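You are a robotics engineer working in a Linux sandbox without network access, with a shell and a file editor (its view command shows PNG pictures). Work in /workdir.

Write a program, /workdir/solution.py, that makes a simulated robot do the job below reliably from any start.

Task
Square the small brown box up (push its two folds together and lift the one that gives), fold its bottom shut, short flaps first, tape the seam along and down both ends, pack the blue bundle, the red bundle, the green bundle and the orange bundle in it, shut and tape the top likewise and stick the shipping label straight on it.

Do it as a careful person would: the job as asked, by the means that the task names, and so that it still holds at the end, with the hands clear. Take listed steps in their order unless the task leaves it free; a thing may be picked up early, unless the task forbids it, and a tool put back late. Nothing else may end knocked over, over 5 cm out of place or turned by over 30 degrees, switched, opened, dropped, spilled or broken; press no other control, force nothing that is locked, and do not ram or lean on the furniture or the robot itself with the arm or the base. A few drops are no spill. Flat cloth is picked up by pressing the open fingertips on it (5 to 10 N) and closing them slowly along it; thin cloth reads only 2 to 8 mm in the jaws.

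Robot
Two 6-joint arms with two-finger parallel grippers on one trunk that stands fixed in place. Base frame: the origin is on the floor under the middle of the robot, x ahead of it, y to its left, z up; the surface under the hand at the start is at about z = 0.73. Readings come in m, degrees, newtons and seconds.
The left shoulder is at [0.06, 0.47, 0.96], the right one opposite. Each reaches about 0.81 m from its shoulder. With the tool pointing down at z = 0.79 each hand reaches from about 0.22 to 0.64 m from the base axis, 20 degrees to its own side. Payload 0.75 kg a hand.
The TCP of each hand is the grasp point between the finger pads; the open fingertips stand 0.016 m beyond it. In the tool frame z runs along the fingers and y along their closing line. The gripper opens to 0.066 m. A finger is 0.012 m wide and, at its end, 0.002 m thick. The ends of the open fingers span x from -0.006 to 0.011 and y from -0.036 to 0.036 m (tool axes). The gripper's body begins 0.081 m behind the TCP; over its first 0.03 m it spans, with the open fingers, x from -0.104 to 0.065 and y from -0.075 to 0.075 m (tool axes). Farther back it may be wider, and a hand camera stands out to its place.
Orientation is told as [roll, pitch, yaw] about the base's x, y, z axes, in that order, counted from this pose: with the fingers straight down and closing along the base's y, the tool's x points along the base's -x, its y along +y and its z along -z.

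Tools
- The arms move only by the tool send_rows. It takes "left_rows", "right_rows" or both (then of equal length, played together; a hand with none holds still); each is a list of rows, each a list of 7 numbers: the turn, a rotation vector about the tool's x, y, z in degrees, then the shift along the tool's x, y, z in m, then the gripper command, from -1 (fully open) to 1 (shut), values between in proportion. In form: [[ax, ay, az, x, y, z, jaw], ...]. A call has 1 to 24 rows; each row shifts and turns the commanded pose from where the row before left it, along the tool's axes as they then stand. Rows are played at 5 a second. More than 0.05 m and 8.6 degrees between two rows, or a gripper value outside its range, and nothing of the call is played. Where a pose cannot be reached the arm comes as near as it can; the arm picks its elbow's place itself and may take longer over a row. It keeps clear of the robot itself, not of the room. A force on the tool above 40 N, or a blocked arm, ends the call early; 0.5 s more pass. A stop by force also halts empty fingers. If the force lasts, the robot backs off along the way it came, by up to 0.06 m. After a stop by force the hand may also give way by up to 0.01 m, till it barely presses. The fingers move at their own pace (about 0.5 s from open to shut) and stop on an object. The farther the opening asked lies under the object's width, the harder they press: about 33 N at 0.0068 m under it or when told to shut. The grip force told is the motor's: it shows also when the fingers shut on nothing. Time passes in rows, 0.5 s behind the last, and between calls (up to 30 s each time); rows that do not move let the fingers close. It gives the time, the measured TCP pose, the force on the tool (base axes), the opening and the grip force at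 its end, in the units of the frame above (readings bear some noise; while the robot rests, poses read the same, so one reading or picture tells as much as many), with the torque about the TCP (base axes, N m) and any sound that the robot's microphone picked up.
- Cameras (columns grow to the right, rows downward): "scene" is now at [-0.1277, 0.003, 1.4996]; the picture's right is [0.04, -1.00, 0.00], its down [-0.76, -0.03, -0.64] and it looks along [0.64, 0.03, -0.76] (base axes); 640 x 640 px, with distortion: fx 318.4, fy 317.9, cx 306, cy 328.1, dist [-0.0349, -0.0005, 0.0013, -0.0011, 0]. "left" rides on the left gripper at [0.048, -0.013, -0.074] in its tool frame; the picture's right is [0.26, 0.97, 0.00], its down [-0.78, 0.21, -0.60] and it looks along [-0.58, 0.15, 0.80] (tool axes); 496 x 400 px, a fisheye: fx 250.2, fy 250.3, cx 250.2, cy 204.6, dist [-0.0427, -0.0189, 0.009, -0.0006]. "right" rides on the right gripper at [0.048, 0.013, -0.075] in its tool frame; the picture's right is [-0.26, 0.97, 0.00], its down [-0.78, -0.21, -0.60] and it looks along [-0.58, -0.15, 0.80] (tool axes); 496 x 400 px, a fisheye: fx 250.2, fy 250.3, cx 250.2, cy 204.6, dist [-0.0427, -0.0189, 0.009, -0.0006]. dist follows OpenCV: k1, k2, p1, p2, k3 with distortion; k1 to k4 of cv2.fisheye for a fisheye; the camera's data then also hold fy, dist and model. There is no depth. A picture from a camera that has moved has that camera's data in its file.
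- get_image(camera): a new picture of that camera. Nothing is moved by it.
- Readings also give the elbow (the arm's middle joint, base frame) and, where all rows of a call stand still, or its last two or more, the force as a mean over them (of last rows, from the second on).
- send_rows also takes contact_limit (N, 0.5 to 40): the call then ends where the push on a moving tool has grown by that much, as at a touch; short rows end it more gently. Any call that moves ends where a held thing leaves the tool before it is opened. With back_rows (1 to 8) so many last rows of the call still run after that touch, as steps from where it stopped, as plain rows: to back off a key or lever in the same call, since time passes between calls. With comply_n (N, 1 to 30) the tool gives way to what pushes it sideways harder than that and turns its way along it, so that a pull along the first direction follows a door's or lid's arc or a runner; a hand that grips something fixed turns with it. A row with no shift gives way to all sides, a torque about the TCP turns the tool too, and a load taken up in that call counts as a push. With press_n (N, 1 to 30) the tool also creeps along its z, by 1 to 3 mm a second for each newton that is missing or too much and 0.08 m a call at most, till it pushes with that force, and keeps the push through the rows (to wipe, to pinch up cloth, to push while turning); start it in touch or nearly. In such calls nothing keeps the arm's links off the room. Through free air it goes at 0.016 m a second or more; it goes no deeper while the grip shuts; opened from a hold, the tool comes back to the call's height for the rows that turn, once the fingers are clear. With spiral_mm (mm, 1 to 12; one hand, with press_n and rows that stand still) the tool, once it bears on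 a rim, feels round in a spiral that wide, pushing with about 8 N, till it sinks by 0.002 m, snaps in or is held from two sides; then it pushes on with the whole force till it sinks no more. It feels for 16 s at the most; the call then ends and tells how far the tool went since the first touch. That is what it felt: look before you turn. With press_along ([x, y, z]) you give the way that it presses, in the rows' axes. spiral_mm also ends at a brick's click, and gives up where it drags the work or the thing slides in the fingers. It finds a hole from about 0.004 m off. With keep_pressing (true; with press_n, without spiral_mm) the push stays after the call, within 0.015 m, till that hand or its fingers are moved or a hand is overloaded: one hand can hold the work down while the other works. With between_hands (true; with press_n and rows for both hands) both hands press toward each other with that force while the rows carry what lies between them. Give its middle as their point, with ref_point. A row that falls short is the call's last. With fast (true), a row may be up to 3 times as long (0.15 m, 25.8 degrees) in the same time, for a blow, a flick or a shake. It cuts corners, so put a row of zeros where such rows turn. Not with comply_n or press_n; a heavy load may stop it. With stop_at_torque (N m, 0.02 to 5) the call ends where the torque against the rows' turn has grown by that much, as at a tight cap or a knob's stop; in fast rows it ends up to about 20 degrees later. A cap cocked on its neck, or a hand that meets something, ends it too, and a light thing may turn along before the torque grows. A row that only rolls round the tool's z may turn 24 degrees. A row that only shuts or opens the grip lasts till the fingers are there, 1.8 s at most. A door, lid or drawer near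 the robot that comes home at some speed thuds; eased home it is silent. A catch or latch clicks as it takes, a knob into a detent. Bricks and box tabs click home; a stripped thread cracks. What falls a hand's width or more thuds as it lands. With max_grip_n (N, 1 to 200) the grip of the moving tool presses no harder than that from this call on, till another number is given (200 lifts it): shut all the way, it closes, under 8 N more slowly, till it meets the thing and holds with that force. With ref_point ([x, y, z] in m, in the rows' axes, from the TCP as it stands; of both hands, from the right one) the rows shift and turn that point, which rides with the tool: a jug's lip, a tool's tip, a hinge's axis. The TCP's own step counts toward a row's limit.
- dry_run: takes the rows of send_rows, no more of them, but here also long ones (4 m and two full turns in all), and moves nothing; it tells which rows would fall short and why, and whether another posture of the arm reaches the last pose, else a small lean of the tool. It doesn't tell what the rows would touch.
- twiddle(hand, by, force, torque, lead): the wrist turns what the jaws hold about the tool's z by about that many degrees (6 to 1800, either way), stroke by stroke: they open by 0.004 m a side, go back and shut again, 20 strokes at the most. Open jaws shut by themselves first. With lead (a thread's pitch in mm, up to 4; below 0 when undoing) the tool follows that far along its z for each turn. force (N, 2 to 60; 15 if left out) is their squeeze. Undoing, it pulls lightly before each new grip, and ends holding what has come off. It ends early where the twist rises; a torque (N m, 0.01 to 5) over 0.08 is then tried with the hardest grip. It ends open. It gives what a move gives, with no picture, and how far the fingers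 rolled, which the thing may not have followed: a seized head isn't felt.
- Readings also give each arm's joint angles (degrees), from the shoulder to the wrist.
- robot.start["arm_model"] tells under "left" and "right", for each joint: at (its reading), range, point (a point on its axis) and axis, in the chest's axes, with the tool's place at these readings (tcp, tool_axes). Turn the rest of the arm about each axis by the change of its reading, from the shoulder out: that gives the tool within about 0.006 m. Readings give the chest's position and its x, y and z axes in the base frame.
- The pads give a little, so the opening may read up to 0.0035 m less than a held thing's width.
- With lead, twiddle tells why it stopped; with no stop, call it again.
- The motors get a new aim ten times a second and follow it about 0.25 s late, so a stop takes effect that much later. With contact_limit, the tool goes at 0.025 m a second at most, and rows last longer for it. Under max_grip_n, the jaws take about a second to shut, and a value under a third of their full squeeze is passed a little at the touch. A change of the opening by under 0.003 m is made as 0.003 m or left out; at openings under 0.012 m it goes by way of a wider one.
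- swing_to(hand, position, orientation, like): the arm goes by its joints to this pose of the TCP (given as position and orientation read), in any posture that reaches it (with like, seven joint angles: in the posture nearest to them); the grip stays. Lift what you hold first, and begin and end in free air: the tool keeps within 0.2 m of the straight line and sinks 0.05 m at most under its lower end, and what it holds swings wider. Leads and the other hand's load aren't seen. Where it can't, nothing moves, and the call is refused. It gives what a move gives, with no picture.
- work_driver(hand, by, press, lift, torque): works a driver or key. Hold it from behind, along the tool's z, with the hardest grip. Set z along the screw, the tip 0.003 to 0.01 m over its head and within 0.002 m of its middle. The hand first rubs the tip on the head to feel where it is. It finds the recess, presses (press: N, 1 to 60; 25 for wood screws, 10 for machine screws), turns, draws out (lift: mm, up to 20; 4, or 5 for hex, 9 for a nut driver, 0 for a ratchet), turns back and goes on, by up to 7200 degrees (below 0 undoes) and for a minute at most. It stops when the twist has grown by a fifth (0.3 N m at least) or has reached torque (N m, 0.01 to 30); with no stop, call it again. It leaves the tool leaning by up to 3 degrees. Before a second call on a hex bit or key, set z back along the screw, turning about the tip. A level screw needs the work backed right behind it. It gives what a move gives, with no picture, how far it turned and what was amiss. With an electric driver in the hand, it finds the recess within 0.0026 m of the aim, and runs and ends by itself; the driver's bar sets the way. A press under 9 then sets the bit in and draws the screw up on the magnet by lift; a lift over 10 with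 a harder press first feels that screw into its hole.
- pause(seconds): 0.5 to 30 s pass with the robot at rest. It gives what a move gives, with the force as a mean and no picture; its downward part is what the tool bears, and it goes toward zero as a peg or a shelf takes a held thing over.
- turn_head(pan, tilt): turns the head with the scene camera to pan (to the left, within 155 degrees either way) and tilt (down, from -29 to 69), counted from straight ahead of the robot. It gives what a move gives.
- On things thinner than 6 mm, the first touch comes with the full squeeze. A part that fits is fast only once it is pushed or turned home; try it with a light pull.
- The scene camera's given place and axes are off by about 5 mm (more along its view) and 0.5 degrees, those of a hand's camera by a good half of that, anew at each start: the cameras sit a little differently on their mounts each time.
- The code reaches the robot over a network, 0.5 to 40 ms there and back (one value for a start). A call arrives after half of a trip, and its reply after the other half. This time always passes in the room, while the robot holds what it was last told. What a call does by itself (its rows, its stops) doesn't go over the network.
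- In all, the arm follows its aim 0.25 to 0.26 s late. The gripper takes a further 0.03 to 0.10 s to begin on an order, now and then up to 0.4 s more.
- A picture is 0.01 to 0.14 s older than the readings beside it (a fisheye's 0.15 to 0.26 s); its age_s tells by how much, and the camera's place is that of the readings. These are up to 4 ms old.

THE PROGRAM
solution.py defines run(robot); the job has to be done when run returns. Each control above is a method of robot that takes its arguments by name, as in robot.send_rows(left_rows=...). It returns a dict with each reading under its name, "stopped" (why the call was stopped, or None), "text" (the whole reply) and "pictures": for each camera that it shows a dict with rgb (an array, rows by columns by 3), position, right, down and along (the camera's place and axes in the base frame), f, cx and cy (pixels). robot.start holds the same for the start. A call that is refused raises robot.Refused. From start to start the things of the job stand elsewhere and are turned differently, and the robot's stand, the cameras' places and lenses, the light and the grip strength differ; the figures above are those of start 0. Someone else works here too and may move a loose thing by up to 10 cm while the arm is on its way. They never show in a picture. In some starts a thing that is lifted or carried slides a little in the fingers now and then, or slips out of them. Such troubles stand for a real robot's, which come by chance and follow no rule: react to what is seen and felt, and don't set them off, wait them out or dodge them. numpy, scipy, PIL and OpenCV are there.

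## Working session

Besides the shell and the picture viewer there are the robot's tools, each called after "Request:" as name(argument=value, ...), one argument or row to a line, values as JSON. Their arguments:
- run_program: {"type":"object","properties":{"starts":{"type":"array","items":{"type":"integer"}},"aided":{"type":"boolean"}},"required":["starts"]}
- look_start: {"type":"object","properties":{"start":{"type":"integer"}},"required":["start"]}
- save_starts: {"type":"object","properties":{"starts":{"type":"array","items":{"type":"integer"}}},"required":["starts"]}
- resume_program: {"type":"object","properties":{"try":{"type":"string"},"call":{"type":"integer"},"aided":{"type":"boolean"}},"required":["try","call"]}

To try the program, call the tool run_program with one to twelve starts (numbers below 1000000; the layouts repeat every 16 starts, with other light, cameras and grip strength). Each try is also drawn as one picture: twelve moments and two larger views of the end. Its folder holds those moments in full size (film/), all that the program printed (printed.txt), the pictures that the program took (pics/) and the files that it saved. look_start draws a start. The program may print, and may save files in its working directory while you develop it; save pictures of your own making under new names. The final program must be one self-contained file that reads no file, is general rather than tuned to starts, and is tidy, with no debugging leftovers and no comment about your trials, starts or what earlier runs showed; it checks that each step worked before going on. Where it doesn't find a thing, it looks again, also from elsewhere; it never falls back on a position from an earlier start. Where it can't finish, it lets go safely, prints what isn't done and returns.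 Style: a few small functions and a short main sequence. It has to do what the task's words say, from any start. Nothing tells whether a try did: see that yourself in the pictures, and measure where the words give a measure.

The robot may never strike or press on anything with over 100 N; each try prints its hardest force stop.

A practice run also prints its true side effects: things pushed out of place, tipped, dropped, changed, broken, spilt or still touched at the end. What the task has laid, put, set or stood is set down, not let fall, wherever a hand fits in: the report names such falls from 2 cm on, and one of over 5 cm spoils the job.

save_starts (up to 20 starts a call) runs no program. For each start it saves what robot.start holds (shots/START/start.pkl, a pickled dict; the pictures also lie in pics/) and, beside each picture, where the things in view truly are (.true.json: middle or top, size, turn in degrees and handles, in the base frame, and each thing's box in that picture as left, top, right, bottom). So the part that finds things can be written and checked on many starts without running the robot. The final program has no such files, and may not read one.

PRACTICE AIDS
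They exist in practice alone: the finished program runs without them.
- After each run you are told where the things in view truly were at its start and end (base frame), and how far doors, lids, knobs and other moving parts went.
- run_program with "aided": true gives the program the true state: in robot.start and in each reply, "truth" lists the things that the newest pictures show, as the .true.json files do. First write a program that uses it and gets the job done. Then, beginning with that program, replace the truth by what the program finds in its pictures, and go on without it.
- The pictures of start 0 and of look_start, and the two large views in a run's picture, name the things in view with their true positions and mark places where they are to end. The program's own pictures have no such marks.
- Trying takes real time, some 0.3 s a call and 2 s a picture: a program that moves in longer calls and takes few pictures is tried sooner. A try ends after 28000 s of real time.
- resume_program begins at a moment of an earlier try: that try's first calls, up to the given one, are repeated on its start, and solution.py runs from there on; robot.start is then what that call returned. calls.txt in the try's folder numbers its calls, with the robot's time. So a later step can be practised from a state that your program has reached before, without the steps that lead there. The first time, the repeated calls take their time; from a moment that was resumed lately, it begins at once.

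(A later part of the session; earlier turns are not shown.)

View /tmp/m.png

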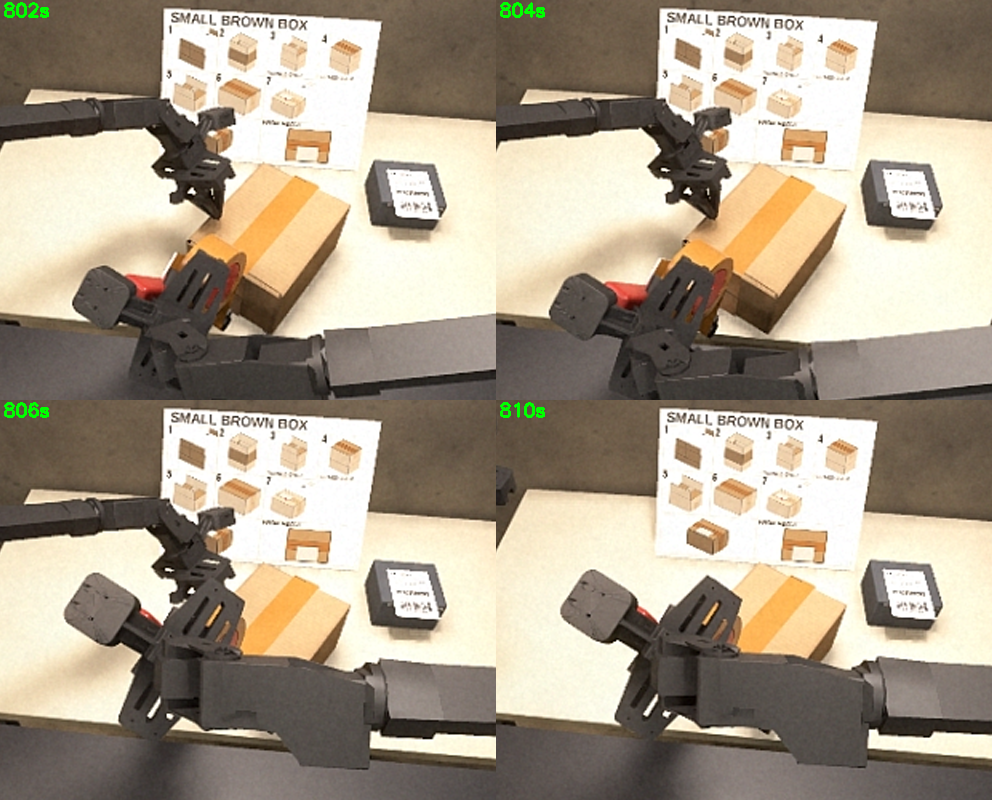

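```bash
cd /workdir; ls; ls dev
```

```text
__pycache__
dev
pics
runs
shots
solution.py
start0
base.py
box.py
build.sh
calan.py
cam.py
crop.py
dev2.py
devtools.py
e10.py
e11.py
e12.py
e13.py
e14.py
e15.py
e16.py
e17.py
e18.py
e19.py
e2.py
e20.py
e21.py
e22.py
e23.py
e24.py
e25.py
e26.py
e27.py
e28.py
e29.py
e3.py
e30.py
e31.py
e32.py
e33.py
e34.py
e35.py
e4.py
e5.py
e6.py
e7.py
e8.py
e9.py
explore1.py
fake.py
last.sh
layouts.py
mont.py
motion.py
off.py
see.py
see.sh
steps.py
t_kin.py
turn_ok.py
vision.py
```

```bash
cd /workdir; cat dev/base.py dev/motion.py
```

```text
import numpy as np
import cv2
from scipy.ndimage import convolve1d
from scipy.spatial.transform import Rotation as Rot

HANDS = ("left", "right")
DOWN = np.diag([-1.0, 1.0, -1.0])
X, Y, Z = np.eye(3)


def unit(v):
    v = np.asarray(v, float)
    return v / np.linalg.norm(v)


def rot(axis, deg):
    return Rot.from_rotvec(unit(axis) * np.radians(deg)).as_matrix()


def pose(p=(0, 0, 0), R=None):
    T = np.eye(4)
    T[:3, 3] = p
    if R is not None:
        T[:3, :3] = R
    return T


def inv(T):
    return pose(-T[:3, :3].T @ T[:3, 3], T[:3, :3].T)


def at(T, p):
    return np.asarray(p, float) @ T[:3, :3].T + T[:3, 3]


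def shifted(T, d):
    return pose(T[:3, 3] + d, T[:3, :3])


def rpy(o):
    return Rot.from_euler("xyz", o, degrees=True).as_matrix() @ DOWN


def angles(R):
    return Rot.from_matrix(R @ DOWN).as_euler("xyz", degrees=True)


def rotvec(R):
    return Rot.from_matrix(R).as_rotvec()


def aim(z, x=None, y=None):
    """Tool axes with the fingers along z and the x or y axis as near as can be to the one given."""
    z = unit(z)
    x = np.cross(y, z) if x is None else np.asarray(x, float) - z * np.dot(x, z)
    x = unit(x)
    return np.column_stack([x, np.cross(z, x), z])


def blend(A, B, s):
    turn = Rot.from_rotvec(s * rotvec(A[:3, :3].T @ B[:3, :3])).as_matrix()
    return pose(A[:3, 3] + s * (B[:3, 3] - A[:3, 3]), A[:3, :3] @ turn)


def gap(A, B):
    return np.linalg.norm(A[:3, 3] - B[:3, 3]), np.degrees(np.linalg.norm(rotvec(A[:3, :3].T @ B[:3, :3])))


UPPER, FORE, HAND_LENGTH, KINK = np.hypot(0.3, 0.06), 0.3, 0.2, np.degrees(np.arctan2(0.06, 0.3))
LIMITS = np.array([[-175, 175], [-104, 70], [20, 178], [-175, 175], [-105, 126], [-175, 175]], float)
SIDE = {"left": -1, "right": 1}


def shoulder(h):
    return np.array([0.06, -0.47 * SIDE[h], 0.96])


def links(h, q):
    """Points and axes of the six joints, and the tool's pose, at these joint angles."""
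    s = SIDE[h]
    R1 = rot(Z, s * q[0])
    R2 = R1 @ rot(Y, q[1])
    elbow = shoulder(h) + R2 @ [0.06, 0, 0.3]
    R3 = R2 @ rot(Y, q[2])
    wrist = elbow + FORE * R3[:, 2]
    R4 = R3 @ rot(Z, s * q[3])
    R5 = R4 @ rot(Y, q[4])
    R6 = R5 @ rot(Z, s * q[5])
    points = np.array([shoulder(h), shoulder(h), elbow, wrist, wrist, wrist])
    axes = np.array([s * Z, R1[:, 1], R1[:, 1], s * R3[:, 2], R4[:, 1], s * R5[:, 2]])
    return points, axes, pose(wrist + HAND_LENGTH * R6[:, 2], R6)


def postures(h, T):
    """Joint angles with the elbow up that put the tool at T: the two ways of the wrist."""
    s = SIDE[h]
    w = T[:3, 3] - HAND_LENGTH * T[:3, 2] - shoulder(h)
    d = np.linalg.norm(w)
    c = (d * d - UPPER ** 2 - FORE ** 2) / (2 * UPPER * FORE)
    if abs(c) >= 1:
        return []
    bend = np.arccos(c)
    lean = np.arctan2(np.hypot(w[0], w[1]), w[2]) - np.arctan2(FORE * np.sin(bend), UPPER + FORE * c)
    q1, q2, q3 = np.degrees(np.arctan2(w[1], w[0])), np.degrees(lean) - KINK, np.degrees(bend) + KINK
    M = (rot(Z, q1) @ rot(Y, q2 + q3)).T @ T[:3, :3]
    a, b, g = np.degrees([np.arctan2(M[1, 2], M[0, 2]), np.arccos(np.clip(M[2, 2], -1, 1)), np.arctan2(M[2, 1], -M[2, 0])])
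    return [np.array([s * q1, q2, q3, wrap(s * (a + k)), sign * b, wrap(s * (g + k))]) for k, sign in ((0, 1), (180, -1))]


def wrap(deg, period=360.0):
    return (deg + period / 2) % period - period / 2


MOST_LEAD = np.array([2.5, 1.0, 1.0, 1.5, 1.2, 1.0])
GIVE = np.array([0.73, 0.22, 0.25, 1.2, 0.6, 2.5])


class Failed(Exception):
    """A step that could not be done."""


def weight(h, q):
    """The moment of the arm's own weight about each joint, in units of its own."""
    points, axes, T = links(h, q)
    masses = ((0.9, points[2], 1), (1.0, points[3], 2), (1.2, points[3] + 0.1 * T[:3, 2], 5))
    return sum(m * np.einsum("ij,ij->i", np.cross(c - points, -Z), axes) * (np.arange(6) <= last) for m, c, last in masses)


def lag(h, q, way):
    """How far each joint comes to rest behind its command, after moving this way."""
    g = weight(h, q)
    return way * np.array([0.3, 0.08 + 0.55 * abs(g[1]), 0.46, 0.17, 0.14, 0.28]) - g * [0, 1.03, 0.85, 4.2, 3.5, 0]


def along(way, s):
    i = min(int(s), len(way) - 2)
    return blend(way[i], way[i + 1], s - i)


def branch(h, way, near=None):
    """The degrees left to the joints' limits along a way, and the posture to begin it in."""
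    path = [along(way, s) for s in np.linspace(0, len(way) - 1, 6 * len(way) - 5)] if len(way) > 1 else way
    found = [postures(h, T) for T in path]
    if not all(found):
        return -99.0, None
    ranked = []
    for first in found[0]:
        qs = [first]
        for options in found[1:]:
            qs.append(min((qs[-1] + wrap(q - qs[-1]) for q in options), key=lambda q: np.abs(q - qs[-1]).sum()))
        room = np.minimum(qs - LIMITS[:, 0], LIMITS[:, 1] - qs).min()
        ranked.append((min(room, 12) - (0 if near is None else np.abs(first - near).sum() / 500), room, first))
    return max(ranked, key=lambda b: b[0])[1:]


def corners(*spans):
    return np.array(np.meshgrid(*spans)).reshape(3, -1).T


HAND = np.vstack([corners((-0.003, 0.009), (-0.036, 0.036), 0.017), corners((-0.026, 0.028), (-0.059, 0.059), -0.045),
                  corners((-0.035, 0.02), (-0.075, 0.075), (-0.1, -0.068)), corners((-0.11, -0.06), (-0.022, 0.022), (-0.135, -0.09)),
                  corners(0.062, (-0.03, 0.03), (-0.09, -0.065)), corners((-0.04, 0.04), (-0.04, 0.04), -0.23)])
CLEAR, REACH = 0.965, 0.585
PARKED = np.array([27.0, -11, 104, 0, 87, 27])


class Arm:
    def __init__(self, name):
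        self.name = name
        self.jaw = self.told_jaw = -1.0
        self.way, self.offset = np.zeros((2, 6))
        self.held = np.zeros((0, 3))
        self.reset(None, None, None)

    def true(self, q):
        return links(self.name, q + self.offset)[2]

    def lowest(self, T):
        return at(T, np.vstack([HAND, self.held]))[:, 2].min()

    def aloft(self, T):
        """T, raised till the hand is above everything on the table, and drawn in if the arm is too short for that."""
        T = shifted(T, max(0, CLEAR - self.lowest(T)) * Z)
        out = at(T, -HAND_LENGTH * Z) - shoulder(self.name)
        spare = np.sqrt(max(REACH ** 2 - out[2] ** 2, 0)) / np.hypot(*out[:2]) - 1
        return shifted(T, min(spare, 0) * out * [1, 1, 0])

    def solve(self, T, near):
        found = postures(self.name, T)
        if not found:
            raise Failed(f"the {self.name} hand does not reach {np.round(T[:3, 3], 3)}")
        return min((q - self.offset for q in found), key=lambda q: np.abs(q - near).sum())

    def follow(self, path):
        qs = [self.q]
        for T in path:
            qs.append(self.solve(T, qs[-1]))
        return np.array(qs[1:])

    def commands(self, path):
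        """The poses to command for a path, with the joints' friction, sag and give under the load allowed for."""
        qs, told = self.follow(path), [self.told]
        for i, q in enumerate(qs, 1):
            points, axes, T = links(self.name, q)
            load, trim = (old + (new - old) * i / len(qs) for old, new in zip(self.lead, (self.load, self.trim)))
            give = GIVE * np.einsum("ij,ij->i", np.cross(T[:3, 3] - points, load), axes)
            self.way, self.q = np.clip(self.way + (q - self.q) / 0.2, -1, 1), q
            told.append(links(self.name, q + lag(self.name, q, self.way) + trim + give)[2])
        self.goal, self.told, self.lead = path[-1], told[-1], (self.load, self.trim)
        return told

    def reset(self, q, goal, told):
        self.q, self.goal, self.told = q, goal, told
        self.lead = self.load, self.trim = np.zeros(3), np.zeros(6)


def row(A, B, jaw):
    step = inv(A) @ B
    return [*map(float, np.degrees(rotvec(step[:3, :3]))), *map(float, step[:3, 3]), float(jaw)]


class Rig:
    """The robot with what its hands were last told."""

    def __init__(self, robot):
        self.robot = robot
        self.read = dict(robot.start)
        self.arm = {h: Arm(h) for h in HANDS}

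    def call(self, name, **args):
        reply = getattr(self.robot, name)(**args)
        if name != "dry_run":
            self.read.update(reply)
        return reply

    def reading(self, h):
        return pose(self.read[h + "_position"], rpy(self.read[h + "_orientation"]))

    def joints(self, h):
        coarse = np.delete(self.read[h + "_joint angles"], 2)
        fine = [q for q in postures(h, self.reading(h)) if np.abs(q - coarse).max() < 0.5]
        return fine[0] if fine else coarse

    def pose(self, h):
        return self.arm[h].true(self.joints(h))

    def goal(self, h):
        return self.arm[h].goal

    def force(self, h):
        return np.array(self.read[h + "_contact_force"])

    def opening(self, h):
        return self.read[h + "_opening"]

    def picture(self, camera):
        return self.call("get_image", camera=camera)["pictures"][camera]

    def swing(self, h, T, near=None):
        """Goes to T by the joints, through free air; this also makes the commanded pose known."""
        arm = self.arm[h]
        q = arm.solve(T, self.joints(h) if near is None else near)
        arm.way = np.clip((q - self.joints(h)) / 2, -1, 1)
        arm.reset(q, T, links(h, q + lag(h, q, arm.way))[2])
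        return self.call("swing_to", hand=h, position=arm.told[:3, 3].tolist(), orientation=angles(arm.told[:3, :3]).tolist(),
                         like=np.insert(q, 2, 0).tolist())["stopped"]

    def travel(self, h, q):
        """Raises the hand and swings it to a posture, turning the wrist off to the side where it would dip."""
        arm = self.arm[h]
        if arm.goal is not None and arm.lowest(arm.goal) < CLEAR - 0.005:
            self.relax(h)
            self.move(**{h: arm.aloft(arm.goal)})
        now = self.joints(h)
        old, new = (np.r_[PARKED[:3], p[3:]] for p in (now, q))
        for route in ([now, q], [now, new, q], [now, old, q], [now, old, new, q]):
            if min(arm.lowest(arm.true(p)) for a, b in zip(route, route[1:]) for p in np.linspace(a, b, 15)) > CLEAR - 0.02:
                break
        for a, b in zip(route, route[1:]):
            for p in np.linspace(a, b, int(np.abs(b - a)[:5].max() / 65) + 2)[1:]:
                if self.swing(h, arm.true(p), p):
                    raise Failed(f"the {h} arm met something")

    def enter(self, h, way):
        """Comes down on the first pose of a way, in the posture that can follow all of it."""
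        above = self.arm[h].aloft(way[0])
        room, q = branch(h, [above] + way, self.joints(h))
        if room < 0:
            raise Failed(f"the {h} arm cannot follow its way")
        self.travel(h, q - self.arm[h].offset)
        if gap(above, way[0])[0] > 0.001:
            self.move(**{h: way[0]})

    def play(self, paths, **options):
        """Sends rows that take the hands through the poses of their paths; tells why it stopped, if it did."""
        told = {h: self.arm[h].commands(path) for h, path in paths.items()}
        sizes = np.max([[np.max(np.divide(gap(A, B), [0.048, 8.3])) for A, B in zip(t, t[1:])] for t in told.values()], axis=0)
        marks = np.concatenate([[0]] + [i + np.linspace(0, 1, int(size) + 2)[1:] for i, size in enumerate(sizes)])
        jaws = {h: np.linspace(self.arm[h].told_jaw, self.arm[h].jaw, len(marks)) for h in paths}
        for first in range(0, len(marks) - 1, 24):
            line = {h: [along(t, s) for s in marks[first:first + 25]] for h, t in told.items()}
            rows = {h + "_rows": list(map(row, poses, poses[1:], jaws[h][first + 1:])) for h, poses in line.items()}
            reply = self.call("send_rows", **rows, **options)
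            stopped = reply["stopped"] or ("out of reach" if "out of reach" in reply["text"] else None)
            for h in paths:
                self.arm[h].told_jaw = self.arm[h].jaw
                if stopped:
                    self.halted(h, line[h] if "row's line" in stopped else None)
            if stopped:
                return stopped
        return None

    def halted(self, h, line):
        arm, q = self.arm[h], self.joints(h)
        now = links(h, q + lag(h, q, 0))[2]
        if line:
            marks = [blend(A, B, s) for A, B in zip(line, line[1:]) for s in np.linspace(0, 1, 40)]
            now = min(marks, key=lambda T: np.dot(gap(T, now), [1, 0.001]))
        arm.reset(q, self.pose(h), now)

    def move(self, speed=0.18, spin=35.0, options=None, **ways):
        """Takes the hands through their waypoints together."""
        ways = {h: [self.goal(h)] + (list(w) if isinstance(w, list) else [w]) for h, w in ways.items()}
        legs = max(len(w) for w in ways.values()) - 1
        ways = {h: w + [w[-1]] * (legs + 1 - len(w)) for h, w in ways.items()}
        marks = np.linspace(0, legs, legs * max(1, 24 // legs) + 1)
        cost = np.full(len(marks) - 1, 1e-6)
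        for h, w in ways.items():
            path = [along(w, s) for s in marks]
            turns = np.abs(np.diff(self.arm[h].follow(path), axis=0)).max(axis=1)
            cost = np.max([cost, turns / 60, *(np.array([gap(A, B) for A, B in zip(path, path[1:])]) / [speed, spin]).T], axis=0)
        clock = np.concatenate([[0], np.cumsum(cost)])
        where = np.interp(np.linspace(0, clock[-1], int(np.ceil(clock[-1] * 5)) + 1)[1:], clock, marks)
        return self.play({h: [along(w, s) for s in where] for h, w in ways.items()}, **(options or {}))

    def settle(self, *hands, within=0.0015, tries=3):
        """Trims the joints till the hands, in free air, rest at their goals."""
        for _ in range(tries):
            off = [h for h in hands if np.dot(gap(self.pose(h), self.goal(h)), [1, 0.001]) > within]
            if not off:
                return
            for h in off:
                arm = self.arm[h]
                miss = arm.q - self.joints(h)
                arm.way = np.where(np.abs(miss) > 0.12, np.clip(arm.way + np.sign(miss), -1, 1), arm.way)
                arm.trim = np.clip(arm.trim + 0.8 * miss, -3, 3)
            self.play({h: [self.goal(h)] for h in off})

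    def insist(self, *hands, gain=0.8):
        """Makes up for the joints' give under a load, from the next move on."""
        for h in hands:
            arm = self.arm[h]
            arm.trim = np.clip(arm.trim + gain * (arm.q - self.joints(h)), -MOST_LEAD, MOST_LEAD)

    def relax(self, *hands):
        for h in hands:
            self.arm[h].trim, self.arm[h].load = np.zeros(6), np.zeros(3)

    def grip(self, force=200, **jaws):
        for h, jaw in jaws.items():
            self.arm[h].jaw = self.arm[h].told_jaw = jaw
        rows = {h + "_rows": [[0.0] * 6 + [float(jaw)]] for h, jaw in jaws.items()}
        for _ in range(2):
            self.call("send_rows", max_grip_n=force, **rows)
```

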